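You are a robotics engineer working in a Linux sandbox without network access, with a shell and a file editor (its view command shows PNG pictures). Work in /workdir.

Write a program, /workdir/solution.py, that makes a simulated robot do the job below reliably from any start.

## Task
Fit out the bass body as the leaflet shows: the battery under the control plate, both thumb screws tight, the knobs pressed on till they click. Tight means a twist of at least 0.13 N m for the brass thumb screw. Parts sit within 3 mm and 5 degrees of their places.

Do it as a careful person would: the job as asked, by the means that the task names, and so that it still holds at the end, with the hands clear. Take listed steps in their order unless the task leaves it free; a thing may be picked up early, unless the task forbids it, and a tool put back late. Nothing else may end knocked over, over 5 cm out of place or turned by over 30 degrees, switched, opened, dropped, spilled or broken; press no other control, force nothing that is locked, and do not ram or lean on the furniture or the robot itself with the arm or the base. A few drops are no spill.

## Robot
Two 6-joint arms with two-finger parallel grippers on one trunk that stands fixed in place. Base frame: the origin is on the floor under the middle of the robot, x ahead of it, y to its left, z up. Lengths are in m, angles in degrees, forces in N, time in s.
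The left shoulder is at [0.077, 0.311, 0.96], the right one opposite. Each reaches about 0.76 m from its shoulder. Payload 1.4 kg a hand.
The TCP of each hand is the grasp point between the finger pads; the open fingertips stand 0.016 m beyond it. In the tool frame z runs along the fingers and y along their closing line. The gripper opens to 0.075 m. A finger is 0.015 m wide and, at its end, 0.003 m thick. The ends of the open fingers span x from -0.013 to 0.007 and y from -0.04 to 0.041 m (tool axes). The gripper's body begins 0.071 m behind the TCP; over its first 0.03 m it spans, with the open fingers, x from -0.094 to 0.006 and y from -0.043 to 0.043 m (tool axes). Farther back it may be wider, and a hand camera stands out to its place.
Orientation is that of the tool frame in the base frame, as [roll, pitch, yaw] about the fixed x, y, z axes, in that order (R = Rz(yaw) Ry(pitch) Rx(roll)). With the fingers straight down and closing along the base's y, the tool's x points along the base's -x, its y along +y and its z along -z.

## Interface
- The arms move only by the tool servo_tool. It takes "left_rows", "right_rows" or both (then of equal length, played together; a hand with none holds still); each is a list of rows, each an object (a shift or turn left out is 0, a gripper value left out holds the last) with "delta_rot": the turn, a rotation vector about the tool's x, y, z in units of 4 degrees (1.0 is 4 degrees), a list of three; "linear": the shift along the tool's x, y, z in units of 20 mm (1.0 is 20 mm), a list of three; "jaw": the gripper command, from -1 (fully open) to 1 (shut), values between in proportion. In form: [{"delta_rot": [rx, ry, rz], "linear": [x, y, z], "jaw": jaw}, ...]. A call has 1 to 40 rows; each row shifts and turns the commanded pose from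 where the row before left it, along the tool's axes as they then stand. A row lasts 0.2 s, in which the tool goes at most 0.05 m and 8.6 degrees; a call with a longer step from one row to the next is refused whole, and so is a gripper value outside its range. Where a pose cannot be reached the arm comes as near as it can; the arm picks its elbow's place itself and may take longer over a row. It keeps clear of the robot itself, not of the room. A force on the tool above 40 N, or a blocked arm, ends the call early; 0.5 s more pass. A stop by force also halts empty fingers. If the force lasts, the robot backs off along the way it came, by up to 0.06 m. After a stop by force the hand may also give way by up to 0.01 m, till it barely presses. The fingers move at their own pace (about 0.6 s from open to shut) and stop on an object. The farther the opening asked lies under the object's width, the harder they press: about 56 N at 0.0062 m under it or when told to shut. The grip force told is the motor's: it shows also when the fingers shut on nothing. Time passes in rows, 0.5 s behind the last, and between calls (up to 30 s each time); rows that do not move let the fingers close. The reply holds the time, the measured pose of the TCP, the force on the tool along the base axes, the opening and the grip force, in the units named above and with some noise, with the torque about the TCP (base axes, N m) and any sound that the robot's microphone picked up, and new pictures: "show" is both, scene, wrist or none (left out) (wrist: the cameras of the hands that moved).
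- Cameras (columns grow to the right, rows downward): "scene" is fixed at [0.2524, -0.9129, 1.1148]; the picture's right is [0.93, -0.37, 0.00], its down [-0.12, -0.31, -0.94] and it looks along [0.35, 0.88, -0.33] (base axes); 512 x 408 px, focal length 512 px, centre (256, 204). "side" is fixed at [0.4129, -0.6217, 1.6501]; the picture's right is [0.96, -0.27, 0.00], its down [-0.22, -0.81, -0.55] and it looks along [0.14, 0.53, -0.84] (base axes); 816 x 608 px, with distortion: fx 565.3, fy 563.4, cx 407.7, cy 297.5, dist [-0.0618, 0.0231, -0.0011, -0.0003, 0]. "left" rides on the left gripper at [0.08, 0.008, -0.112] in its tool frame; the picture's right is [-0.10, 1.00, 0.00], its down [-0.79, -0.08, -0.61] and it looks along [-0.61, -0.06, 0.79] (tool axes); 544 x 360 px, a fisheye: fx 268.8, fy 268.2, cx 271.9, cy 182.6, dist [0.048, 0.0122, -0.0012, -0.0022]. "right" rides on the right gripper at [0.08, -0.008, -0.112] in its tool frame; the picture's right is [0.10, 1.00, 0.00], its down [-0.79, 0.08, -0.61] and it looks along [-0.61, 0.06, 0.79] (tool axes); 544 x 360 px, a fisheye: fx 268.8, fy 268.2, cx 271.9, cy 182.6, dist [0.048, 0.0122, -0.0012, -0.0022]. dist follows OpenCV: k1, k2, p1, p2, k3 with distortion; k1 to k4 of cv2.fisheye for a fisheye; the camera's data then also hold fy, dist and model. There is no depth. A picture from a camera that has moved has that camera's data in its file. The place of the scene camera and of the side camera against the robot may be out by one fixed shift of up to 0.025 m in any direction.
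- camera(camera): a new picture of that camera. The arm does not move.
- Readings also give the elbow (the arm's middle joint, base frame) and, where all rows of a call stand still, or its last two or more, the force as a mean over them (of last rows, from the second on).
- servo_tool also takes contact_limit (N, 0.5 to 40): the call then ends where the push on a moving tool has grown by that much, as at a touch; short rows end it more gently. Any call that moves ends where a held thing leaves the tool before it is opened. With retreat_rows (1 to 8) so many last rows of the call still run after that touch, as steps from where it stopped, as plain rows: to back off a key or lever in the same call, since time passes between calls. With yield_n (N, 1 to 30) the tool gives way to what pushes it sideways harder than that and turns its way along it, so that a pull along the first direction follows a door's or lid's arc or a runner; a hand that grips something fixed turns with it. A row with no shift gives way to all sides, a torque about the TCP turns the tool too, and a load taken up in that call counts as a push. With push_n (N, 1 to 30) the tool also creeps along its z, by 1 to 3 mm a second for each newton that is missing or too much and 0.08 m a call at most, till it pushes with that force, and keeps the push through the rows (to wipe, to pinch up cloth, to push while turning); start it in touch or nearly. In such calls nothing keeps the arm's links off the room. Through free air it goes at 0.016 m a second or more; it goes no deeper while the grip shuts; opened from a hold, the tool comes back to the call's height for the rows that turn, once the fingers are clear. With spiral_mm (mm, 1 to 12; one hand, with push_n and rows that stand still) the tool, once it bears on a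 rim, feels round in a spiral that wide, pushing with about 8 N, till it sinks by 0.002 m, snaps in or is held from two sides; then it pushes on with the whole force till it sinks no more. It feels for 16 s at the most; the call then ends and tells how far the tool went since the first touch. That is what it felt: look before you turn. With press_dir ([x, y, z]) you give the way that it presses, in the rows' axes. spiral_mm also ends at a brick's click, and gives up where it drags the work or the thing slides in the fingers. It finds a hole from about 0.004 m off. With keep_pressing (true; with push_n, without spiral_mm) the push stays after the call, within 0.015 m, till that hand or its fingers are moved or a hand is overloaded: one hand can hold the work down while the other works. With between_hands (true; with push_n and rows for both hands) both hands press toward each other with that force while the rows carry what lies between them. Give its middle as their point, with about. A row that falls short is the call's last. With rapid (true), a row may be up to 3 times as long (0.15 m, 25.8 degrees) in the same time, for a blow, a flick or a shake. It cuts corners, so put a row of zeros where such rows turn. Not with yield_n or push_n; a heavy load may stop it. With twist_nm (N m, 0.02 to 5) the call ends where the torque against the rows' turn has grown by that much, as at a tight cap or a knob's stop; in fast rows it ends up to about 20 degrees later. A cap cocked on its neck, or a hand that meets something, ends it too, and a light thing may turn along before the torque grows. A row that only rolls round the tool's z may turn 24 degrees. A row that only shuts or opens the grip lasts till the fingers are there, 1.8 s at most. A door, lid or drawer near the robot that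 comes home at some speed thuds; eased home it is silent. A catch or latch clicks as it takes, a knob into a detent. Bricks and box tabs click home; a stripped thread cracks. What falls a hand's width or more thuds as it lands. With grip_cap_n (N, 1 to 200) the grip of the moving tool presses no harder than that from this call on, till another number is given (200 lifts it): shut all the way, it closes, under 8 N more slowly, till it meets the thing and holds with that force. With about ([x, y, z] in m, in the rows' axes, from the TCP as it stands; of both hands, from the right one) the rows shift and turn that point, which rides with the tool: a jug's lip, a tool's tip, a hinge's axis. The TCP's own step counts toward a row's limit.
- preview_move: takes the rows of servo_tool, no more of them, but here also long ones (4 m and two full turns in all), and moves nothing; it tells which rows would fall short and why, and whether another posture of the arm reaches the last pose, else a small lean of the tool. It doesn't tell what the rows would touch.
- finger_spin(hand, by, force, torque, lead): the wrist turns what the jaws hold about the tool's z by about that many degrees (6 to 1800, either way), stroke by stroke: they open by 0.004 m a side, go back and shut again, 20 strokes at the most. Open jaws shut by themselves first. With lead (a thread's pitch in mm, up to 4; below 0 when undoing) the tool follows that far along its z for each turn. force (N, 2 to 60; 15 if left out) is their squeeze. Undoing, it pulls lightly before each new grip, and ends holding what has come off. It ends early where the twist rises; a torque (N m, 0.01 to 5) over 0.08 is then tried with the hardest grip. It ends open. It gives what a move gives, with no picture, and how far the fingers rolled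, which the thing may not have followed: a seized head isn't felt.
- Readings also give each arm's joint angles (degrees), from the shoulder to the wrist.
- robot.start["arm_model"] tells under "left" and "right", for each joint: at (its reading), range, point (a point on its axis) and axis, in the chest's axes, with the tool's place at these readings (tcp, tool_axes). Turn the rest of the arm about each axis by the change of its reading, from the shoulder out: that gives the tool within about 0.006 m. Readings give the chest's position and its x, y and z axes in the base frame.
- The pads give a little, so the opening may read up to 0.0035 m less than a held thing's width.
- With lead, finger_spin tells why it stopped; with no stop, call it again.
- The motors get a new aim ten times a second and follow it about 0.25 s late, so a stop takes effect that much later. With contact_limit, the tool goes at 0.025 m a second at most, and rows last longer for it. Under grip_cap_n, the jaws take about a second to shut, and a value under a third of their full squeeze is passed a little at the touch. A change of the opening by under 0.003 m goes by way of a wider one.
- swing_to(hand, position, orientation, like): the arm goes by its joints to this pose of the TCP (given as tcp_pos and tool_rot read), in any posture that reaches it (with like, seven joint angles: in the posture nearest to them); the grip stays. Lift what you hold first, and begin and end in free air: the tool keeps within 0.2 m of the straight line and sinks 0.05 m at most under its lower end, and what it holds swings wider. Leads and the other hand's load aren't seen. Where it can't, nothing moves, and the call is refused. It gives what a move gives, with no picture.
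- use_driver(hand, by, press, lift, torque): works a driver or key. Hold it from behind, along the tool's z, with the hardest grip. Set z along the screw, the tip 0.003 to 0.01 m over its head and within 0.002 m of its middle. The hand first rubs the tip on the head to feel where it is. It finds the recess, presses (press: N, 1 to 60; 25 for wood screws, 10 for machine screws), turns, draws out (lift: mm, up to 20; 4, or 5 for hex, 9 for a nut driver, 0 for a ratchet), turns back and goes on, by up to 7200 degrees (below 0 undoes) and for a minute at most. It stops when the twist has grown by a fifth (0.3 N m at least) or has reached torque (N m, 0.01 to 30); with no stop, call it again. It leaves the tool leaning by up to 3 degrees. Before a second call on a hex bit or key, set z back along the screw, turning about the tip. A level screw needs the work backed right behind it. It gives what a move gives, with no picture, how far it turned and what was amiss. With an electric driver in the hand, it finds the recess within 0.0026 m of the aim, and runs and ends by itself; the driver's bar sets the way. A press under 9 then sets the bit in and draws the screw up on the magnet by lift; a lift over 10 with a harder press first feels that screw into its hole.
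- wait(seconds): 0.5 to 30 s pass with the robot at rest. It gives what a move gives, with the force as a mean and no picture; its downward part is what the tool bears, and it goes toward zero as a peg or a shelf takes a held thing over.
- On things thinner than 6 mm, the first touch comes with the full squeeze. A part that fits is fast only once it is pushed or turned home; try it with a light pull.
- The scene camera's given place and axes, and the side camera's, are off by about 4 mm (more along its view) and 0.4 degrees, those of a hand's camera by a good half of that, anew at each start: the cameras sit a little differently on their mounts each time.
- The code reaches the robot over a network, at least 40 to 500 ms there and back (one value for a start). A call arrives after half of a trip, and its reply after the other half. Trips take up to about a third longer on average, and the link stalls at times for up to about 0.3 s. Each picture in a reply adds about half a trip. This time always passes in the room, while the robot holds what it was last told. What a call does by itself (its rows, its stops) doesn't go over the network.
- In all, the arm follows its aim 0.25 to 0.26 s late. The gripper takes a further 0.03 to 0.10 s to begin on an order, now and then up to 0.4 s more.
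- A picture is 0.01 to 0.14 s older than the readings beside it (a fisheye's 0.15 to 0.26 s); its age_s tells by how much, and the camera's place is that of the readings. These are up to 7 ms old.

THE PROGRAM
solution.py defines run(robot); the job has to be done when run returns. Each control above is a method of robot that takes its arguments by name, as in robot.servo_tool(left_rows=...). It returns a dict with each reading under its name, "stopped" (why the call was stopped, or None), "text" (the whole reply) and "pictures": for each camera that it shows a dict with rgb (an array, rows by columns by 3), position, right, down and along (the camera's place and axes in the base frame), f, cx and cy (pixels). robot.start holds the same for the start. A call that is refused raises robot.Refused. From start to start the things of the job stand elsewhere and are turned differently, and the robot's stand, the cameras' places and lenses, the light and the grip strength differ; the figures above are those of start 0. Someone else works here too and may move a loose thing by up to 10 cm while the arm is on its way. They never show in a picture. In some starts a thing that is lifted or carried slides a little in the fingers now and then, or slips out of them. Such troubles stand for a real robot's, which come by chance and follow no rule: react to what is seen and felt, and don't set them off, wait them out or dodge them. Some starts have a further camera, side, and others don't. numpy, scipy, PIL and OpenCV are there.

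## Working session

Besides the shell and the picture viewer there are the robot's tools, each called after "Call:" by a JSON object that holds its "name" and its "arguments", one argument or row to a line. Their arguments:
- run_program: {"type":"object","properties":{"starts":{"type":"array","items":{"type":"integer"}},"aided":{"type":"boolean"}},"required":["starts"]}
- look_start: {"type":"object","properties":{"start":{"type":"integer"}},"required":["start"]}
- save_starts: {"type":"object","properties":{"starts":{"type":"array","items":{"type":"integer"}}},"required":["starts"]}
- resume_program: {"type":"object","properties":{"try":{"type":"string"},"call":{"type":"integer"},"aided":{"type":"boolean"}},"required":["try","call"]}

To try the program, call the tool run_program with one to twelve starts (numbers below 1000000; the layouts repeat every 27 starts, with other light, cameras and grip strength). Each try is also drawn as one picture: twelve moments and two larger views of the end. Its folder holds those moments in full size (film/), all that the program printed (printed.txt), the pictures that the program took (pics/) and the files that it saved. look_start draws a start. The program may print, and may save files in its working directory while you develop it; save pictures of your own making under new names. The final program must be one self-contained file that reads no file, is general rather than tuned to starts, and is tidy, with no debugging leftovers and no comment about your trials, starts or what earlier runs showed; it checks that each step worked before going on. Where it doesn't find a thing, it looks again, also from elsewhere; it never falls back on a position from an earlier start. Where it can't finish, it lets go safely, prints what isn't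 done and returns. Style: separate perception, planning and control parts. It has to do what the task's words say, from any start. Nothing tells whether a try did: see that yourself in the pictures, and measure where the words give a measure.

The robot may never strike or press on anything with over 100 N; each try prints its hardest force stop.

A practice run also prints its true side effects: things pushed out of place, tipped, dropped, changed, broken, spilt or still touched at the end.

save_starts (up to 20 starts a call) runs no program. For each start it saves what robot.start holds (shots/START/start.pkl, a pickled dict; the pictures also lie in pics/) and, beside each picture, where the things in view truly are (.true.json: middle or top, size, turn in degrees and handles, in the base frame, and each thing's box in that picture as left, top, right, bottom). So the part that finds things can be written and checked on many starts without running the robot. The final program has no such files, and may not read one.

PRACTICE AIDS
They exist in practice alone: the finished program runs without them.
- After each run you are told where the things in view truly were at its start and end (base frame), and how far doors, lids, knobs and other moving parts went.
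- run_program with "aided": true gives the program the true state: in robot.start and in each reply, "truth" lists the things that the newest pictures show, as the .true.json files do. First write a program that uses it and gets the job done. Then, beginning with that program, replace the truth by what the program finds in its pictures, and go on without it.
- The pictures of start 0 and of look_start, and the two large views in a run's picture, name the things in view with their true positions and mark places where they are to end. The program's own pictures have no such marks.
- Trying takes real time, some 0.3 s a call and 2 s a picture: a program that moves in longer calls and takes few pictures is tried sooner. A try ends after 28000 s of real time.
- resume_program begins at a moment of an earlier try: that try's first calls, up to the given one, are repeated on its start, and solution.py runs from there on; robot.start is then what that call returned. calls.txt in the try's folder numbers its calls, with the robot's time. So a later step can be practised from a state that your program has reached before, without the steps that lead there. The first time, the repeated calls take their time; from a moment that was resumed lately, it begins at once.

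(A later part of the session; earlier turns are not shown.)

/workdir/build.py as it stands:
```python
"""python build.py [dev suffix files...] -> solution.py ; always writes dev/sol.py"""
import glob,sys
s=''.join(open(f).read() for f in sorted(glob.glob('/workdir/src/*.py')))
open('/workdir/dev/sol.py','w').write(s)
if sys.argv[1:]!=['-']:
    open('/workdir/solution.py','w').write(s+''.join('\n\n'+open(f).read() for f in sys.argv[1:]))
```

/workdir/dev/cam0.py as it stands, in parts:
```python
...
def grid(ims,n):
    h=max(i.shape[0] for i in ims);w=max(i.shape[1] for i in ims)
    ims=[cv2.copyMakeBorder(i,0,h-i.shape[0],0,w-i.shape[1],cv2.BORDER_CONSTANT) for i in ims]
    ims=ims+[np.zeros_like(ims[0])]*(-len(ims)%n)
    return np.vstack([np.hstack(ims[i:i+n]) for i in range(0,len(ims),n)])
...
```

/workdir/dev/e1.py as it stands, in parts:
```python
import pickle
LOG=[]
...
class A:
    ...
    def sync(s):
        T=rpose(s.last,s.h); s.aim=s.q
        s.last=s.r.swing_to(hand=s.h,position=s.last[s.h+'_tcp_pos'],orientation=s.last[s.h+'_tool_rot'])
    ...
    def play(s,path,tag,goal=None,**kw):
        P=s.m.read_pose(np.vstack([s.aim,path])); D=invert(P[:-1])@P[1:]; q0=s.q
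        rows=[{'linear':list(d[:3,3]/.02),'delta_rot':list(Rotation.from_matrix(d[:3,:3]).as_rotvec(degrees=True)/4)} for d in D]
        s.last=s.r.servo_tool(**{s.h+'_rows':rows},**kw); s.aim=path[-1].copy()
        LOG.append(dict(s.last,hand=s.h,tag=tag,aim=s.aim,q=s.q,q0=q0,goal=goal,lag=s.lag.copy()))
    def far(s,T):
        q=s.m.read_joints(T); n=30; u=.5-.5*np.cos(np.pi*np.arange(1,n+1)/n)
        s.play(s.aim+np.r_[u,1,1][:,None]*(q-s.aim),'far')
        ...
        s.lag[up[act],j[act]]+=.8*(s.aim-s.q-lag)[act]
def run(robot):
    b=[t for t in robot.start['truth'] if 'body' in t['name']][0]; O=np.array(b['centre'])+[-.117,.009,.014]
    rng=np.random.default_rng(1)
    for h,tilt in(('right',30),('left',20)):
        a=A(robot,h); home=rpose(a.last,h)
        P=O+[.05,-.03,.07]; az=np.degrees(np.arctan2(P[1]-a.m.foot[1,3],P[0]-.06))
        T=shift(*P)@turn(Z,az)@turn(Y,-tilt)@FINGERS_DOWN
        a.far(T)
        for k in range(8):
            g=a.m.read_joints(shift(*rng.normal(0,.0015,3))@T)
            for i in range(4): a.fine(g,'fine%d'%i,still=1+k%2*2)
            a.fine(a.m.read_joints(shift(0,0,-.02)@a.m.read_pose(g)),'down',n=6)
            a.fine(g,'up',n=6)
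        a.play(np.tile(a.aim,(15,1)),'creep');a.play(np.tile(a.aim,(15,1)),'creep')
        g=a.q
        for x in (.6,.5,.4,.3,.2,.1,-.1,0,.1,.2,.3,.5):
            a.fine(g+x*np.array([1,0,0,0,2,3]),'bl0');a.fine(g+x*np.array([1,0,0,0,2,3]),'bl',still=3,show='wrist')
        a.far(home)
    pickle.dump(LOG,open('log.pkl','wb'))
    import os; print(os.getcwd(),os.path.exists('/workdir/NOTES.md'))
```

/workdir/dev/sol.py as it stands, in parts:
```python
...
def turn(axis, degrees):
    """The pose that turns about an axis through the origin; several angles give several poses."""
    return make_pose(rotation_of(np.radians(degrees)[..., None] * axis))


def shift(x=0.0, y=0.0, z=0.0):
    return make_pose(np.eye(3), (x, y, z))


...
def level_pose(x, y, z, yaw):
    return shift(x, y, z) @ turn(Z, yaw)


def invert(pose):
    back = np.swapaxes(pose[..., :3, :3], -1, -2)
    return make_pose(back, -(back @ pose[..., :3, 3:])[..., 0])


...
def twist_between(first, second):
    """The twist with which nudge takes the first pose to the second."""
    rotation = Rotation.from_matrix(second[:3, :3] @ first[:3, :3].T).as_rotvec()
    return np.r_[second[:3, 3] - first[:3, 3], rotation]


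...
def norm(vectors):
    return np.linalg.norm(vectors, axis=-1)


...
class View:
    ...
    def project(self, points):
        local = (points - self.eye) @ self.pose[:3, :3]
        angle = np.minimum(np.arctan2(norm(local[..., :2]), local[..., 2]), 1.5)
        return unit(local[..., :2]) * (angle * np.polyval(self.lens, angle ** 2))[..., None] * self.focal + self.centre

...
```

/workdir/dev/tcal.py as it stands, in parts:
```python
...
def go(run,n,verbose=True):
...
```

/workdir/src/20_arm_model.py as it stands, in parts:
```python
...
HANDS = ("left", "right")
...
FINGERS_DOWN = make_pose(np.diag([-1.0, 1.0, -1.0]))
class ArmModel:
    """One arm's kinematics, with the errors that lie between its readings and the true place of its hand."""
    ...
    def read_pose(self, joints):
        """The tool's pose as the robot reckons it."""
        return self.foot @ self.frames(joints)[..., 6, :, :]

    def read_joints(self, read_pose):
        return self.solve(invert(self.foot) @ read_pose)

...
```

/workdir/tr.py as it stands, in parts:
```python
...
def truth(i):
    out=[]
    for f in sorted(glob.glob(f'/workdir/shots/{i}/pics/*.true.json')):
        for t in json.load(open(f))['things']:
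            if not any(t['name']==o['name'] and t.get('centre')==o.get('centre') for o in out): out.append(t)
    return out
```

```bash
cd /workdir && cut -c1-260 runs/008_start20/calls.txt | head -20; cut -c1-260 runs/008_start14/calls.txt | tail -7; cd dev; cat > a1.py <<'E'
from fing import *
L=pickle.load(open('../runs/008_start9/log.pkl','rb'))
for h in HANDS[::-1]:
    m=ArmModel(h); n=0
    for l in L:
        if l['hand']==h and not l['tag'].startswith('bl'):
            n+=1
            if n<16 and h=='right' or l['tag']=='creep': print(l['tag'],'mv',l['q']-l['q0'],'lag',l['aim']-l['q'],'' if l['goal'] is None else (m.read_pose(l['q'])-m.read_pose(l['goal']))[:3,3]*1000)
    for t in('fine0','fine1','fine2','fine3','down','up'):
        E=np.array([(m.read_pose(l['q'])-m.read_pose(l['goal']))[:3,3]*1000 for l in L if l['hand']==h and l['tag']==t]); print(h,t,norm(E[:,:2]),E[:,2])
E
python a1.py
```

```text
1 0.8 s swing_to
2 5.7 s servo_tool
3 6.7 s servo_tool
4 7.6 s servo_tool
5 8.4 s servo_tool
6 9.3 s servo_tool
7 10.5 s servo_tool
8 11.8 s servo_tool
9 12.6 s servo_tool
10 13.4 s servo_tool
11 14.4 s servo_tool
12 15.2 s servo_tool
13 16.3 s servo_tool
14 17.5 s servo_tool
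15 18.4 s servo_tool
16 19.6 s servo_tool
17 20.4 s servo_tool
18 21.7 s servo_tool
75 123.7 s servo_tool
76 125.3 s servo_tool
77 132.3 s servo_tool
78 133.1 s swing_to
79 140.1 s servo_tool
80 141.3 s servo_tool
81 142.5 s servo_tool
far mv [ 20.79  23.    17.99 -70.93   0.44  -8.65] lag [ 0.2   0.44  0.3  -0.64 -0.06 -0.27] 
fine0 mv [ 0.25  0.65 -0.3  -0.45 -0.12 -0.21] lag [ 0.27  0.28 -0.05 -0.23  0.06 -0.21] [1.38 0.57 0.8 ]
fine1 mv [ 0.17 -0.22  0.7  -0.28  0.24 -0.11] lag [ 0.15 -0.19 -0.16  0.05  0.14 -0.1 ] [-1.32 -0.33 -0.8 ]
fine2 mv [-0.23  0.07 -0.19  0.23 -0.17  0.23] lag [-0.07  0.38 -0.36  0.32 -0.2   0.17] [-0.62 -1.23 -0.6 ]
fine3 mv [ 0.12  0.22 -0.47  0.45  0.06 -0.25] lag [ 0.18  0.24 -0.1  -0.08  0.15 -0.05] [-0.32 -0.43 -0.4 ]
down mv [ 0.06  2.09  1.43 -4.02  0.03  0.05] lag [ 0.12  0.39  0.33 -0.56  0.12  0.3 ] [1.28 0.97 2.5 ]
up mv [-0.1  -2.02 -0.99  3.31  0.1   0.17] lag [-0.05 -0.42 -0.37  0.33  0.02  0.21] [-0.12 -0.93 -2.2 ]
fine0 mv [ 0.37 -0.77  0.6   0.17  0.13  0.23] lag [ 0.05 -0.22  0.01  0.24 -0.11  0.1 ] [-1.35 -0.16 -0.07]
fine1 mv [-0.22  0.2  -0.29  0.19 -0.36 -0.1 ] lag [ 0.04  0.33 -0.27  0.04 -0.02 -0.11] [-0.45 -0.46 -0.27]
fine2 mv [ 0.15  0.04 -0.12 -0.32  0.43  0.04] lag [ 0.03 -0.32  0.23 -0.4  -0.08 -0.15] [1.25 0.44 0.53]
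fine3 mv [-0.   -0.21  0.56 -0.05 -0.1  -0.  ] lag [-0.03 -0.17 -0.19  0.39 -0.19 -0.15] [-1.35 -0.76 -0.77]
down mv [-0.01  2.53  1.02 -3.95 -0.   -0.01] lag [-0.06  0.31  0.1  -0.3  -0.3  -0.14] [1.55 0.84 1.03]
up mv [-0.15 -2.14 -1.28  4.11 -0.23 -0.05] lag [ 0.07 -0.45 -0.41  0.34 -0.17 -0.09] [-0.95 -1.26 -2.57]
fine0 mv [-0.03 -0.08 -0.72  0.5  -0.11 -0.37] lag [ 0.05 -0.42 -0.01 -0.15 -0.06  0.14] [0.31 0.43 1.15]
fine1 mv [-0.1  -0.08  0.19 -0.41 -0.1  -0.  ] lag [ 0.15 -0.36  0.24 -0.37  0.2   0.37] [1.11 0.33 1.35]
creep mv [ 0.01 -0.06  0.07 -0.12  0.    0.  ] lag [ 0.06 -0.19 -0.77  0.71  0.04  0.  ] 
creep mv [-0.01  0.   -0.03  0.03 -0.   -0.01] lag [ 0.07 -0.2  -0.74  0.68  0.04  0.01] 
right fine0 [1.49 1.35 0.53 1.41 2.45 0.45 0.39 0.79] [ 0.8  -0.07  1.15  0.18  1.92  0.24  0.69 -1.11]
right fine1 [1.36 0.64 1.15 1.33 0.71 0.34 2.17 0.68] [-0.8  -0.27  1.35  0.18  0.22 -0.46  0.29 -0.81]
right fine2 [1.38 1.33 0.55 1.19 0.68 1.32 2.32 1.62] [-0.6   0.53 -0.35  1.58 -1.58  1.64  0.69 -1.11]
right fine3 [0.54 1.54 2.23 1.62 0.53 0.25 0.53 0.7 ] [-0.4  -0.77 -0.85 -1.92 -0.98 -0.96  0.69 -0.31]
right down [1.61 1.77 1.13 0.28 0.3  0.52 0.92 2.18] [2.5  1.03 1.25 1.98 0.82 0.84 2.19 1.89]
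right up [0.94 1.57 0.7  1.85 1.06 0.74 2.91 0.45] [-2.2  -2.57 -1.15  0.58 -1.28 -0.76 -1.31 -0.81]
creep mv [ 0.01 -0.03  0.07 -0.05  0.    0.01] lag [ 0.11 -1.16  1.73 -0.87  0.04  0.14] 
creep mv [ 0.   -0.   -0.02  0.02  0.    0.  ] lag [ 0.11 -1.16  1.75 -0.89  0.04  0.14] 
left fine0 [0.93 1.66 1.13 1.38 1.57 1.54 1.39 1.95] [-2.94  1.17  4.37  2.01 -3.55 -1.18  3.35  3.16]
left fine1 [1.41 0.53 0.04 1.65 0.32 0.71 1.29 1.  ] [ 2.66  0.47  0.47 -0.19  0.65 -1.88  0.25  1.36]
left fine2 [2.98 2.09 1.2  1.21 0.32 0.47 0.51 2.04] [ 1.06 -1.43  4.07 -2.49 -0.05 -1.18 -1.85 -2.24]
left fine3 [0.24 0.54 1.43 0.52 0.49 1.24 0.6  0.64] [ 1.86  0.67 -0.63 -0.89  0.15  2.52 -1.75  1.36]
left down [0.95 1.71 1.74 1.77 1.06 0.2  0.74 0.56] [ 1.16 -4.43 -6.23 -7.39 -3.05 -0.58 -2.45 -0.54]
left up [0.53 0.98 1.92 2.74 0.24 1.99 0.43 3.27] [-2.44 -0.93  3.97  8.41  3.15  5.52 -0.65  4.56]
```

```bash
cd /workdir && python - <<'E'
s=open('dev/e1.py').read()
s=s[:s.index('def run(')]
s=s.replace("        LOG.append(dict(s.last,","        if 'out of reach' in s.last['text']: print(tag,s.last['text'][-160:]); s.sync()\n        LOG.append(dict(s.last,real=time.time(),").replace('import pickle','import pickle,time')
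open('dev/ebase.py','w').write(s)
open('dev/e2.py','w').write('''
def run(robot):
  try:
    for h,Ps in(('right',[((.42,-.25,.86),10),((.58,-.1,.84),38)]),('left',[((.5,.2,.86),25)])):
        a=A(robot,h)
        for P,tilt in Ps:
            az=np.degrees(np.arctan2(P[1]-a.m.foot[1,3],P[0]-.06))
            T=shift(*P)@turn(Z,az)@turn(Y,-tilt)@FINGERS_DOWN; g=a.m.read_joints(T)
            a.far(T); a.play(np.tile(a.aim,(40,1)),'wait')
            d=np.array([2,2,2,-3,3,3.])
            for s in(1,-1):
                a.play(a.aim+s*d*(.5-.5*np.cos(np.pi*np.arange(1,9)/8))[:,None],'step')
                for n in (1,1,1,1,3,6,15,40): a.play(np.tile(a.aim,(n,1)),'s')
            for i in range(1,7):
                a.play(np.tile(a.m.read_joints(shift(.0003*i,0,0)@T),(40,1)),'tiny')
  finally: pickle.dump(LOG,open('log.pkl','wb'))
''')
E
python build.py dev/ebase.py dev/e2.py
```

```text
(no output)
```

Call:
{"name": "run_program", "arguments": {
  "starts": [14,20],
  "aided": true
}}

```text
start 14: the program ran to its end; ended at 326 s after 80 calls; force stops 0; side effects: none; picture: runs/009_start14/film.png
truly, at the start (base frame, m): sunburst bass body middle [0.553, -0.105, 0.749], turned 0.0 degrees; long black pickup middle [0.7, 0.13, 0.732], turned 22.0 degrees; short cream pickup middle [0.304, 0.158, 0.732], turned -77.0 degrees; short cream pickup middle [0.588, 0.145, 0.737], turned 144.0 degrees; brass saddle middle [0.297, 0.094, 0.727], turned 162.0 degrees; brass saddle middle [0.501, 0.165, 0.732], turned -37.0 degrees; brass saddle middle [0.485, 0.321, 0.727], turned -154.0 degrees; brass saddle middle [0.298, 0.215, 0.727], turned -22.0 degrees; rosewood thumb rest middle [0.67, -0.479, 0.728], turned -77.0 degrees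; blue block battery middle [0.523, -0.461, 0.733], turned 177.0 degrees; control plate middle [0.53, -0.351, 0.741], turned 29.0 degrees; brass thumb screw middle [0.298, -0.416, 0.73], turned 179.0 degrees; brass thumb screw middle [0.334, -0.295, 0.73], turned 126.0 degrees; black control knob middle [0.474, -0.471, 0.734], turned 92.0 degrees; black control knob middle [0.374, -0.365, 0.734], turned -118.0 degrees; black control knob middle [0.366, -0.53, 0.729], turned 68.0 degrees
truly, at the end (base frame, m): sunburst bass body middle [0.553, -0.105, 0.749], turned 0.0 degrees; long black pickup middle [0.7, 0.13, 0.732], turned 22.0 degrees; short cream pickup middle [0.304, 0.158, 0.732], turned -77.0 degrees; short cream pickup middle [0.588, 0.145, 0.737], turned 144.0 degrees; brass saddle middle [0.297, 0.094, 0.727], turned 162.0 degrees; brass saddle middle [0.501, 0.165, 0.732], turned -37.0 degrees; brass saddle middle [0.485, 0.321, 0.727], turned -154.0 degrees; brass saddle middle [0.298, 0.215, 0.727], turned -22.0 degrees; rosewood thumb rest middle [0.67, -0.479, 0.728], turned -77.0 degrees; blue block battery middle [0.523, -0.461, 0.733], turned 177.0 degrees; control plate middle [0.53, -0.351, 0.741], turned 29.0 degrees; brass thumb screw middle [0.298, -0.416, 0.73], turned 179.0 degrees; brass thumb screw middle [0.334, -0.295, 0.73], turned 126.0 degrees; black control knob middle [0.474, -0.471, 0.734], turned 92.0 degrees; black control knob middle [0.374, -0.365, 0.734], turned -118.0 degrees; black control knob middle [0.366, -0.53, 0.729], turned 68.0 degrees

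start 20: the program ran to its end; ended at 331 s after 80 calls; force stops 0; side effects: none; picture: runs/009_start20/film.png
truly, at the start (base frame, m): sunburst bass body middle [0.456, 0.088, 0.749], turned -2.0 degrees; long black pickup middle [0.41, 0.412, 0.737], turned 5.0 degrees; short cream pickup middle [0.304, 0.359, 0.737], turned -60.0 degrees; short cream pickup middle [0.664, 0.34, 0.732], turned -47.0 degrees; brass saddle middle [0.46, 0.362, 0.732], turned -123.0 degrees; brass saddle middle [0.206, 0.377, 0.727], turned 7.0 degrees; brass saddle middle [0.505, 0.449, 0.732], turned -91.0 degrees; brass saddle middle [0.269, 0.496, 0.727], turned -135.0 degrees; rosewood thumb rest middle [0.6, -0.108, 0.728], turned 4.0 degrees; blue block battery middle [0.496, -0.35, 0.728], turned -179.0 degrees; control plate middle [0.578, -0.244, 0.735], turned 85.0 degrees; brass thumb screw middle [0.409, -0.15, 0.735], turned 149.0 degrees; brass thumb screw middle [0.283, -0.344, 0.73], turned 38.0 degrees; black control knob middle [0.423, -0.363, 0.729], turned -41.0 degrees; black control knob middle [0.185, -0.208, 0.729], turned 151.0 degrees; black control knob middle [0.356, -0.134, 0.734], turned 127.0 degrees
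truly, at the end (base frame, m): sunburst bass body middle [0.456, 0.088, 0.749], turned -2.0 degrees; long black pickup middle [0.41, 0.412, 0.737], turned 5.0 degrees; short cream pickup middle [0.304, 0.359, 0.737], turned -60.0 degrees; short cream pickup middle [0.664, 0.34, 0.732], turned -47.0 degrees; brass saddle middle [0.46, 0.362, 0.732], turned -123.0 degrees; brass saddle middle [0.206, 0.377, 0.727], turned 7.0 degrees; brass saddle middle [0.505, 0.449, 0.732], turned -91.0 degrees; brass saddle middle [0.269, 0.496, 0.727], turned -135.0 degrees; rosewood thumb rest middle [0.6, -0.108, 0.728], turned 4.0 degrees; blue block battery middle [0.496, -0.35, 0.728], turned -179.0 degrees; control plate middle [0.578, -0.244, 0.735], turned 85.0 degrees; brass thumb screw middle [0.409, -0.15, 0.735], turned 149.0 degrees; brass thumb screw middle [0.283, -0.344, 0.73], turned 38.0 degrees; black control knob middle [0.423, -0.363, 0.729], turned -41.0 degrees; black control knob middle [0.185, -0.208, 0.729], turned 151.0 degrees; black control knob middle [0.356, -0.134, 0.734], turned 127.0 degrees
```

```bash
cd /workdir/dev; cat > a2.py <<'E'
from fing import *
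ims=[]
for n in(14,20):
  L=pickle.load(open(f'../runs/009_start{n}/log.pkl','rb'))
  for i,l in enumerate(L):
    m=ArmModel(l['hand'])
    if l['tag']=='wait': print(n,l['hand'],l['q'],'lag',l['aim']-l['q'],twist_between(m.read_pose(l['aim']),m.read_pose(l['q']))*1000,'real',l['real']-L[i-1]['real'])
    if l['tag']=='tiny' and L[i-1]['tag']!='tiny': print('  tiny',*[twist_between(m.read_pose(k['aim']),m.read_pose(k['q']))[:3]*1000 for k in L[i-1:i+6]])
    if l['tag']=='step':
        im=np.full((260,360,3),255,np.uint8); cv2.line(im,(0,130),(360,130),(0,0,0))
        for t in range(0,12): cv2.line(im,(t*30,127),(t*30,133),(0,0,0))
        for j,c in enumerate([(255,0,0),(0,160,0),(0,0,255),(200,150,0),(200,0,200),(0,180,180)]):
            pts=np.array([((k['time']-l['time'])*30,130-250*(L[i+8]['q'][j]-k['q'][j])) for k in L[i:i+9]]); cv2.polylines(im,[np.int32(pts)],False,c,1,cv2.LINE_AA)
        ims.append(im)
wr('a',grid(ims,4))
E
python a2.py
```

```text
14 right [ 8.07 24.42 87.6  57.88  0.08  0.46] lag [-0.16  0.54 -0.43 -0.01 -0.08 -0.46] [-1.8   0.9   1.5   0.24 -1.73 -5.36] real 4.722641468048096
  tiny [-0.7 -0.3 -3.3] [-1.2  0.1 -2.8] [-1.4 -0.3 -2.5] [ 0.  -0.3 -1.1] [ 0.  -0.4 -0.9] [ 0.3 -0.2 -0.8] [ 0.5 -0.5 -0.5]
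14 right [20.81 45.05 65.43 31.72 -0.2   0.  ] lag [ 0.23  0.32 -0.13 -0.38  0.2  -0.  ] [-0.8  -2.1   1.4   1.33  4.24 -2.  ] real 5.619009494781494
  tiny [-1.   0.4 -4.4] [-1.   0.4 -4. ] [-1.   0.4 -3.5] [-1.3  0.5 -3. ] [-0.5  0.2 -2. ] [-0.3  0.2 -1.2] [-0.4  0.1 -1. ]
14 left [-12.71  30.15  80.93  44.03  -0.12   0.17] lag [-0.09  0.42 -0.37 -0.15  0.12 -0.17] [-1.7   1.6   1.1   3.47  1.   -0.2 ] real 4.157941818237305
  tiny [-1.   0.1 -2.5] [-1.2  0.  -2.3] [-0.9  0.1 -2.2] [-0.9  0.  -1.9] [-0.9 -0.1 -1.4] [-1.1 -0.1 -1.2] [-1.1  0.1 -1. ]
20 right [ 8.04 24.73 87.25 57.83  0.03  0.14] lag [-0.14  0.24 -0.08  0.04 -0.03 -0.14] [-0.    0.9   1.1   0.48 -3.46 -0.13] real 4.426483154296875
  tiny [-1.  -0.5 -2.7] [-1.  -0.5 -2.4] [-1.2 -0.5 -2.3] [-0.8 -0.6 -1.6] [-0.9 -0.6 -1.4] [-1.  -0.6 -1.3] [-1.3 -0.6 -1.2]
20 right [20.92 44.81 65.83 31.06  0.05 -0.07] lag [ 0.12  0.55 -0.53  0.28 -0.05  0.07] [-0.1  -1.5   2.5   0.6  -5.38 -1.73] real 4.51897931098938
  tiny [-1.3  0.5 -5. ] [-1.4  0.4 -4.4] [-1.5  0.4 -4. ] [-1.4  0.2 -3.9] [-1.6  0.1 -3.7] [-1.6  0.2 -2.8] [-1.7  0.2 -2.5]
20 left [-12.92  30.32  80.54  43.94   0.01  -0.2 ] lag [ 0.11  0.25  0.01 -0.07 -0.01  0.2 ] [-0.   -1.1   1.9  -2.31 -3.06  1.08] real 4.069051742553711
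  tiny [-0.9  0.4 -3.6] [-0.8  0.2 -2.7] [-0.9  0.  -2.5] [-0.6  0.1 -2. ] [-0.6  0.3 -1.2] [-0.4  0.2 -0.9] [-0.   0.2 -0.1]
```

View /workdir/v/a.png

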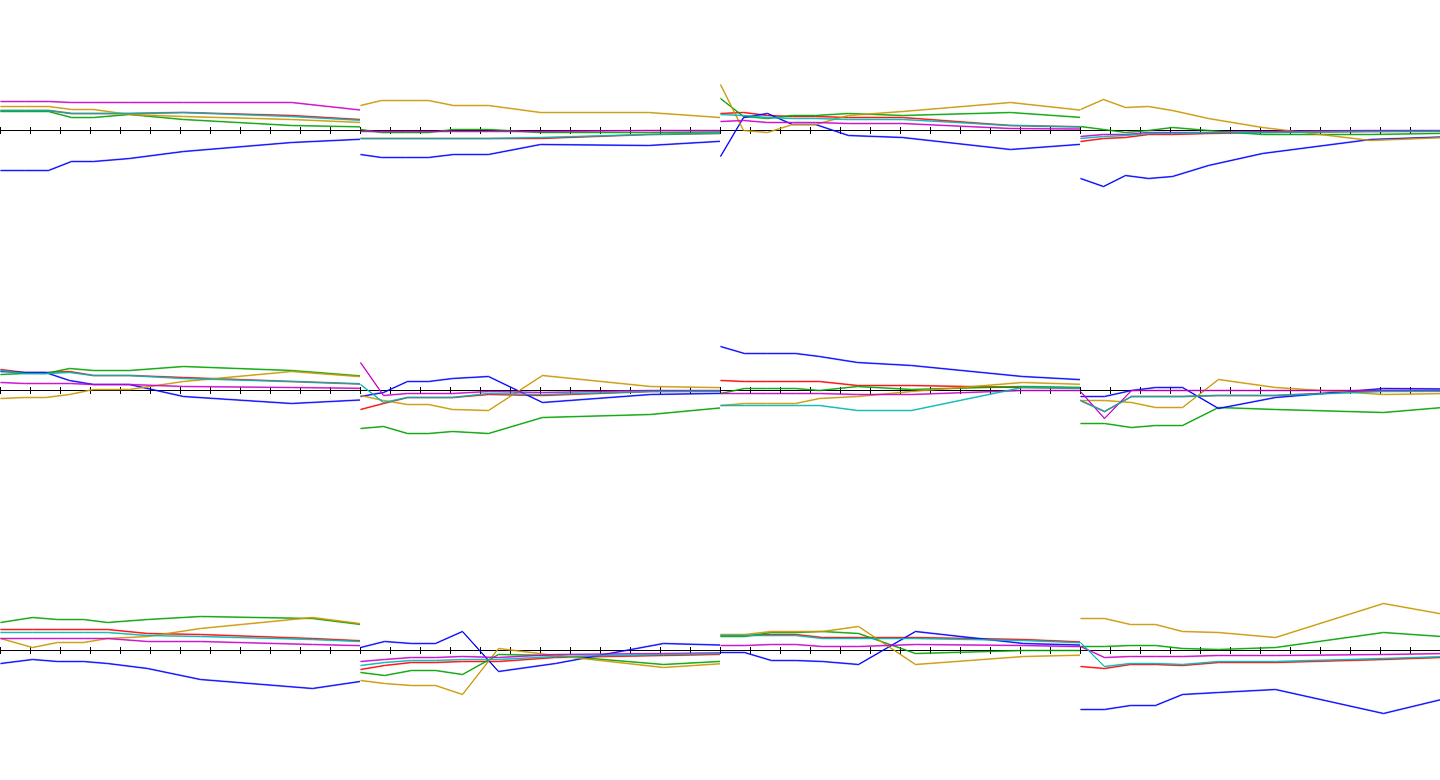

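```bash
cd /workdir && cat > dev/e2.py <<'E'
def ease(n): return (.5-.5*np.cos(np.pi*np.arange(1,n+1)/n))[:,None]
def run(robot):
  try:
    rng=np.random.default_rng(0)
    for h,Ps in(('right',[((.58,-.1,.84),38)]),('left',[((.47,.2,.86),20)])):
        a=A(robot,h)
        for P,tilt in Ps:
            az=np.degrees(np.arctan2(P[1]-a.m.foot[1,3],P[0]-.06))
            T=shift(*P)@turn(Z,az)@turn(Y,-tilt)@FINGERS_DOWN; g=a.m.read_joints(T)
            a.far(T)
            d=np.array([1,1,1,-1,1,1.])
            a.play(a.aim+d*ease(6),'pre')
            for i in range(16): a.play(a.aim+.05*d*ease(1),'ramp')
            for i in range(22): a.play(a.aim-.07*d*ease(1),'ramp')
            for i in range(8):
                g=a.m.read_joints(shift(*rng.normal(0,.001,3))@T); b=g-np.array([1,1.6,1.6,-2.5,1.5,1.5])
                a.play(np.vstack([a.aim+(b-a.aim)*ease(4),b+(g-b)*ease(6)]),'rep')
                if i>4:
                    for k in range(4): a.play(a.aim+(a.m.read_joints(shift(0,0,-.002)@a.m.read_pose(a.aim))-a.aim)*ease(2),'desc')
            for name,half,n in(('dith1',1,20),('dith2',2,12)):
              for i in range(6):
                g=a.m.read_joints(shift(*rng.normal(0,.001,3))@T)
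                amp=np.repeat(np.linspace(1,.15,n)*(-1)**np.arange(n),half)[:,None]*np.array([.5,.8,-.8,.8,.7,.7])*(1.5 if half==1 else 1)
                a.play(np.vstack([g+amp,g]),name)
  finally: pickle.dump(LOG,open('log.pkl','wb'))
E
python build.py dev/ebase.py dev/e2.py
```

```text
(no output)
```

Call:
{"name": "run_program", "arguments": {
  "starts": [14,20],
  "aided": true
}}

```text
start 14: the program ran to its end; ended at 270 s after 146 calls; force stops 0; side effects: none; picture: runs/010_start14/film.png
truly, at the start (base frame, m): sunburst bass body middle [0.553, -0.105, 0.749], turned 0.0 degrees; long black pickup middle [0.7, 0.13, 0.732], turned 22.0 degrees; short cream pickup middle [0.304, 0.158, 0.732], turned -77.0 degrees; short cream pickup middle [0.588, 0.145, 0.737], turned 144.0 degrees; brass saddle middle [0.297, 0.094, 0.727], turned 162.0 degrees; brass saddle middle [0.501, 0.165, 0.732], turned -37.0 degrees; brass saddle middle [0.485, 0.321, 0.727], turned -154.0 degrees; brass saddle middle [0.298, 0.215, 0.727], turned -22.0 degrees; rosewood thumb rest middle [0.67, -0.479, 0.728], turned -77.0 degrees; blue block battery middle [0.523, -0.461, 0.733], turned 177.0 degrees; control plate middle [0.53, -0.351, 0.741], turned 29.0 degrees; brass thumb screw middle [0.298, -0.416, 0.73], turned 179.0 degrees; brass thumb screw middle [0.334, -0.295, 0.73], turned 126.0 degrees; black control knob middle [0.474, -0.471, 0.734], turned 92.0 degrees; black control knob middle [0.374, -0.365, 0.734], turned -118.0 degrees; black control knob middle [0.366, -0.53, 0.729], turned 68.0 degrees
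truly, at the end (base frame, m): sunburst bass body middle [0.553, -0.105, 0.749], turned 0.0 degrees; long black pickup middle [0.7, 0.13, 0.732], turned 22.0 degrees; short cream pickup middle [0.304, 0.158, 0.732], turned -77.0 degrees; short cream pickup middle [0.588, 0.145, 0.737], turned 144.0 degrees; brass saddle middle [0.297, 0.094, 0.727], turned 162.0 degrees; brass saddle middle [0.501, 0.165, 0.732], turned -37.0 degrees; brass saddle middle [0.485, 0.321, 0.727], turned -154.0 degrees; brass saddle middle [0.298, 0.215, 0.727], turned -22.0 degrees; rosewood thumb rest middle [0.67, -0.479, 0.728], turned -77.0 degrees; blue block battery middle [0.523, -0.461, 0.733], turned 177.0 degrees; control plate middle [0.53, -0.351, 0.741], turned 29.0 degrees; brass thumb screw middle [0.298, -0.416, 0.73], turned 179.0 degrees; brass thumb screw middle [0.334, -0.295, 0.73], turned 126.0 degrees; black control knob middle [0.474, -0.471, 0.734], turned 92.0 degrees; black control knob middle [0.374, -0.365, 0.734], turned -118.0 degrees; black control knob middle [0.366, -0.53, 0.729], turned 68.0 degrees

start 20: the program ran to its end; ended at 278 s after 146 calls; force stops 0; side effects: none; picture: runs/010_start20/film.png
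truly, at the start (base frame, m): sunburst bass body middle [0.456, 0.088, 0.749], turned -2.0 degrees; long black pickup middle [0.41, 0.412, 0.737], turned 5.0 degrees; short cream pickup middle [0.304, 0.359, 0.737], turned -60.0 degrees; short cream pickup middle [0.664, 0.34, 0.732], turned -47.0 degrees; brass saddle middle [0.46, 0.362, 0.732], turned -123.0 degrees; brass saddle middle [0.206, 0.377, 0.727], turned 7.0 degrees; brass saddle middle [0.505, 0.449, 0.732], turned -91.0 degrees; brass saddle middle [0.269, 0.496, 0.727], turned -135.0 degrees; rosewood thumb rest middle [0.6, -0.108, 0.728], turned 4.0 degrees; blue block battery middle [0.496, -0.35, 0.728], turned -179.0 degrees; control plate middle [0.578, -0.244, 0.735], turned 85.0 degrees; brass thumb screw middle [0.409, -0.15, 0.735], turned 149.0 degrees; brass thumb screw middle [0.283, -0.344, 0.73], turned 38.0 degrees; black control knob middle [0.423, -0.363, 0.729], turned -41.0 degrees; black control knob middle [0.185, -0.208, 0.729], turned 151.0 degrees; black control knob middle [0.356, -0.134, 0.734], turned 127.0 degrees
truly, at the end (base frame, m): sunburst bass body middle [0.456, 0.088, 0.749], turned -2.0 degrees; long black pickup middle [0.41, 0.412, 0.737], turned 5.0 degrees; short cream pickup middle [0.304, 0.359, 0.737], turned -60.0 degrees; short cream pickup middle [0.664, 0.34, 0.732], turned -47.0 degrees; brass saddle middle [0.46, 0.362, 0.732], turned -123.0 degrees; brass saddle middle [0.206, 0.377, 0.727], turned 7.0 degrees; brass saddle middle [0.505, 0.449, 0.732], turned -91.0 degrees; brass saddle middle [0.269, 0.496, 0.727], turned -135.0 degrees; rosewood thumb rest middle [0.6, -0.108, 0.728], turned 4.0 degrees; blue block battery middle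 [0.496, -0.35, 0.728], turned -179.0 degrees; control plate middle [0.578, -0.244, 0.735], turned 85.0 degrees; brass thumb screw middle [0.409, -0.15, 0.735], turned 149.0 degrees; brass thumb screw middle [0.283, -0.344, 0.73], turned 38.0 degrees; black control knob middle [0.423, -0.363, 0.729], turned -41.0 degrees; black control knob middle [0.185, -0.208, 0.729], turned 151.0 degrees; black control knob middle [0.356, -0.134, 0.734], turned 127.0 degrees
```

```bash
cd /workdir/dev; cat > a2.py <<'E'
from fing import *
ims=[]
for n in(14,20):
  LL=pickle.load(open(f'../runs/010_start{n}/log.pkl','rb'))
  for h in HANDS:
    m=ArmModel(h); L=[l for l in LL if l['hand']==h]
    R=[l for l in L if l['tag'] in('pre','ramp')]
    for j in range(6):
        im=np.full((170,240,3),255,np.uint8)
        for k,c in(('aim',(0,0,0)),('q',(255,0,0))): cv2.polylines(im,[np.int32([(i*6,90-70*(l[k][j]-R[0]['aim'][j])) for i,l in enumerate(R)])],False,c,1,cv2.LINE_AA)
        ims.append(im)
    for t in('rep','desc','dith1','dith2'):
        E=np.array([turn(Z,-l['q'][0])[:3,:3]@(m.read_pose(l['q'])-m.read_pose(l['aim']))[:3,3]*1000 for l in L if l['tag']==t]); G=np.array([l['aim']-l['q'] for l in L if l['tag']==t])
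        print(n,h,t,E.mean(0),E.std(0),'lag',G.mean(0),G.std(0))
wr('a',grid(ims,6))
E
python a2.py
```

```text
14 left rep [ 0.21 -0.47  1.27] [0.47 0.5  0.62] lag [ 0.14  0.3  -0.2   0.2   0.25  0.24] [0.1  0.09 0.14 0.12 0.2  0.16]
14 left desc [0.01 0.02 2.26] [0.56 0.48 0.62] lag [ 0.06  0.38 -0.08 -0.05  0.19  0.15] [0.08 0.13 0.3  0.28 0.16 0.14]
14 left dith1 [-0.97  0.12 -1.49] [0.39 0.39 0.33] lag [-0.02 -0.16 -0.06 -0.08 -0.03 -0.09] [0.07 0.09 0.16 0.16 0.1  0.1 ]
14 left dith2 [-0.41  0.33 -1.3 ] [0.49 0.33 0.27] lag [-0.07 -0.13 -0.1   0.09 -0.08 -0.05] [0.03 0.05 0.09 0.14 0.14 0.08]
14 right rep [0.48 0.02 4.56] [0.55 0.27 0.93] lag [ 0.04  0.49  0.07 -0.23  0.16  0.08] [0.03 0.16 0.23 0.18 0.07 0.07]
14 right desc [0.7  0.1  4.86] [0.32 0.31 0.53] lag [ 0.04  0.49  0.14 -0.28  0.19  0.13] [0.05 0.1  0.15 0.15 0.09 0.05]
14 right dith1 [-0.4   0.88  0.42] [0.73 0.37 0.95] lag [-0.1   0.1  -0.07 -0.07 -0.08 -0.16] [0.05 0.08 0.24 0.22 0.1  0.08]
14 right dith2 [-0.96  0.59 -1.18] [0.74 0.37 1.08] lag [-0.07  0.06 -0.35  0.21 -0.08 -0.14] [0.07 0.12 0.14 0.25 0.1  0.09]
20 left rep [ 0.77 -1.18  2.14] [0.56 0.4  0.78] lag [ 0.28  0.24  0.1  -0.06  0.37  0.21] [0.06 0.19 0.28 0.21 0.1  0.17]
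20 left desc [ 0.95 -0.77  2.88] [0.46 0.38 0.61] lag [ 0.22  0.24  0.3  -0.29  0.31  0.02] [0.06 0.07 0.15 0.13 0.09 0.07]
20 left dith1 [-0.13  0.34 -0.89] [0.47 0.75 0.35] lag [-0.02 -0.24  0.2  -0.21  0.06 -0.03] [0.1  0.09 0.09 0.09 0.06 0.11]
20 left dith2 [ 0.29  0.48 -1.  ] [0.49 0.28 0.46] lag [-0.04 -0.29  0.23 -0.12  0.03 -0.1 ] [0.06 0.13 0.1  0.08 0.06 0.11]
20 right rep [ 0.79 -0.85  4.9 ] [0.35 0.27 0.94] lag [ 0.18  0.55 -0.03 -0.05  0.37  0.2 ] [0.03 0.11 0.15 0.16 0.04 0.05]
20 right desc [ 1.   -0.39  4.8 ] [0.35 0.31 0.45] lag [ 0.13  0.53 -0.03  0.01  0.37  0.21] [0.03 0.13 0.29 0.29 0.04 0.05]
20 right dith1 [-0.19  0.28  0.2 ] [0.55 0.57 0.99] lag [-0.05  0.03  0.03 -0.1  -0.04  0.05] [0.06 0.11 0.18 0.15 0.1  0.06]
20 right dith2 [-0.89 -0.02 -1.47] [0.47 0.41 0.86] lag [-0.04  0.05 -0.43  0.35 -0.16 -0.04] [0.06 0.15 0.2  0.17 0.14 0.06]
```

View /workdir/v/a.png

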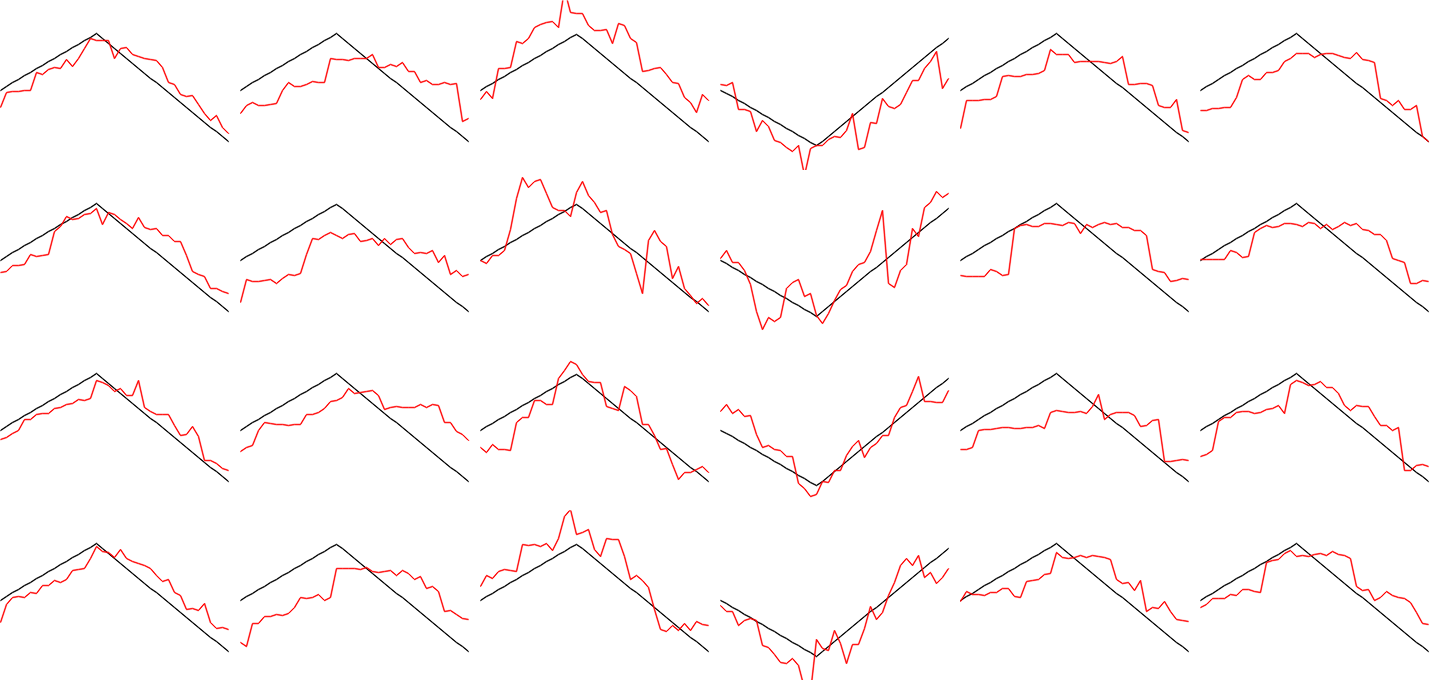

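```bash
cd /workdir
cd dev && cat > mkviews.py <<'E'
from tcal import *; import io,contextlib
sys.path.insert(0,'..'); from tr import truth
ALL=[]
for run,n in(('005',3),('007',0),('007',9),('007',14),('007',20)):
    with contextlib.redirect_stdout(io.StringIO()): out,cal,F,M,mounts=go(run,n,False)
    b=[t for t in truth(n) if 'body' in t['name']][0]
    TB=level_pose(*b['centre'],{0:0,9:-2.63,20:-1.9,14:-0.05,3:-1}[n])@shift(-.117,.009,.014)
    print(n,[f.found for f in F],len(out),sum(v.sup>60 for v in out),twist_between(TB,F[0].pose)*1000)
    for v in out:
        v.pose=TB@v.rel; v.n=n; v.rgb=np.uint8(v.rgb); v.fix=[TB@invert(F[0].pose)@f.pose for f in F]
        if v.sup>40: ALL.append(v)
pickle.dump(ALL,open('views.pkl','wb'))
E
python mkviews.py; cat > crops.py <<'E'
from fing import *; import sys
V=pickle.load(open('views.pkl','rb'))
def near(name,k=8):
    C=[]
    for v in V:
        for t in v.truth or []:
            if name in t['name']:
                u=v.project(np.array(t['centre'])); d=norm(t['centre']-v.eye)
                if 40<u[0]<500 and 25<u[1]<300 and v.clear[int(u[1])-12:int(u[1])+12,int(u[0])-12:int(u[0])+12].all(): C.append((d,v,t,u))
    C.sort(key=lambda c:c[0]); return C[:k]
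def crop(v,u,r,size=200):
    k=size/2/r; Mx=np.array([[k,0,size/2-k*u[0]],[0,k,size/2-k*u[1]]])
    return np.uint8(255*(cv2.warpAffine(np.uint8(v.rgb),Mx,(size,size),flags=cv2.INTER_CUBIC)/255)**.7),Mx
if __name__=='__main__':
    ims=[]
    for name,R in(('saddle',.02),('screw',.02),('knob',.02),('battery',.036),('cream',.04),('rest',.04)):
        for d,v,t,u in near(name,16)[::2]: ims.append(crop(v,u,R/d*269)[0])
    wr('a',grid(ims,8))
E
python crops.py
```

```text
3 [np.True_, np.True_, np.True_] 59 53 [-15.77  -6.24   0.     0.     0.     7.67]
0 [np.True_, np.True_, np.True_] 64 60 [-7.89 -3.54  0.    0.    0.    1.59]
9 [np.True_, np.True_, np.True_] 64 61 [-14.4    2.3    0.     0.     0.     8.57]
14 [np.True_, np.True_, np.True_] 64 61 [-6.79 -4.25  0.    0.    0.   -3.1 ]
20 [np.True_, np.True_, np.True_] 64 63 [-8.42 -2.94  0.    0.    0.   -0.33]
```

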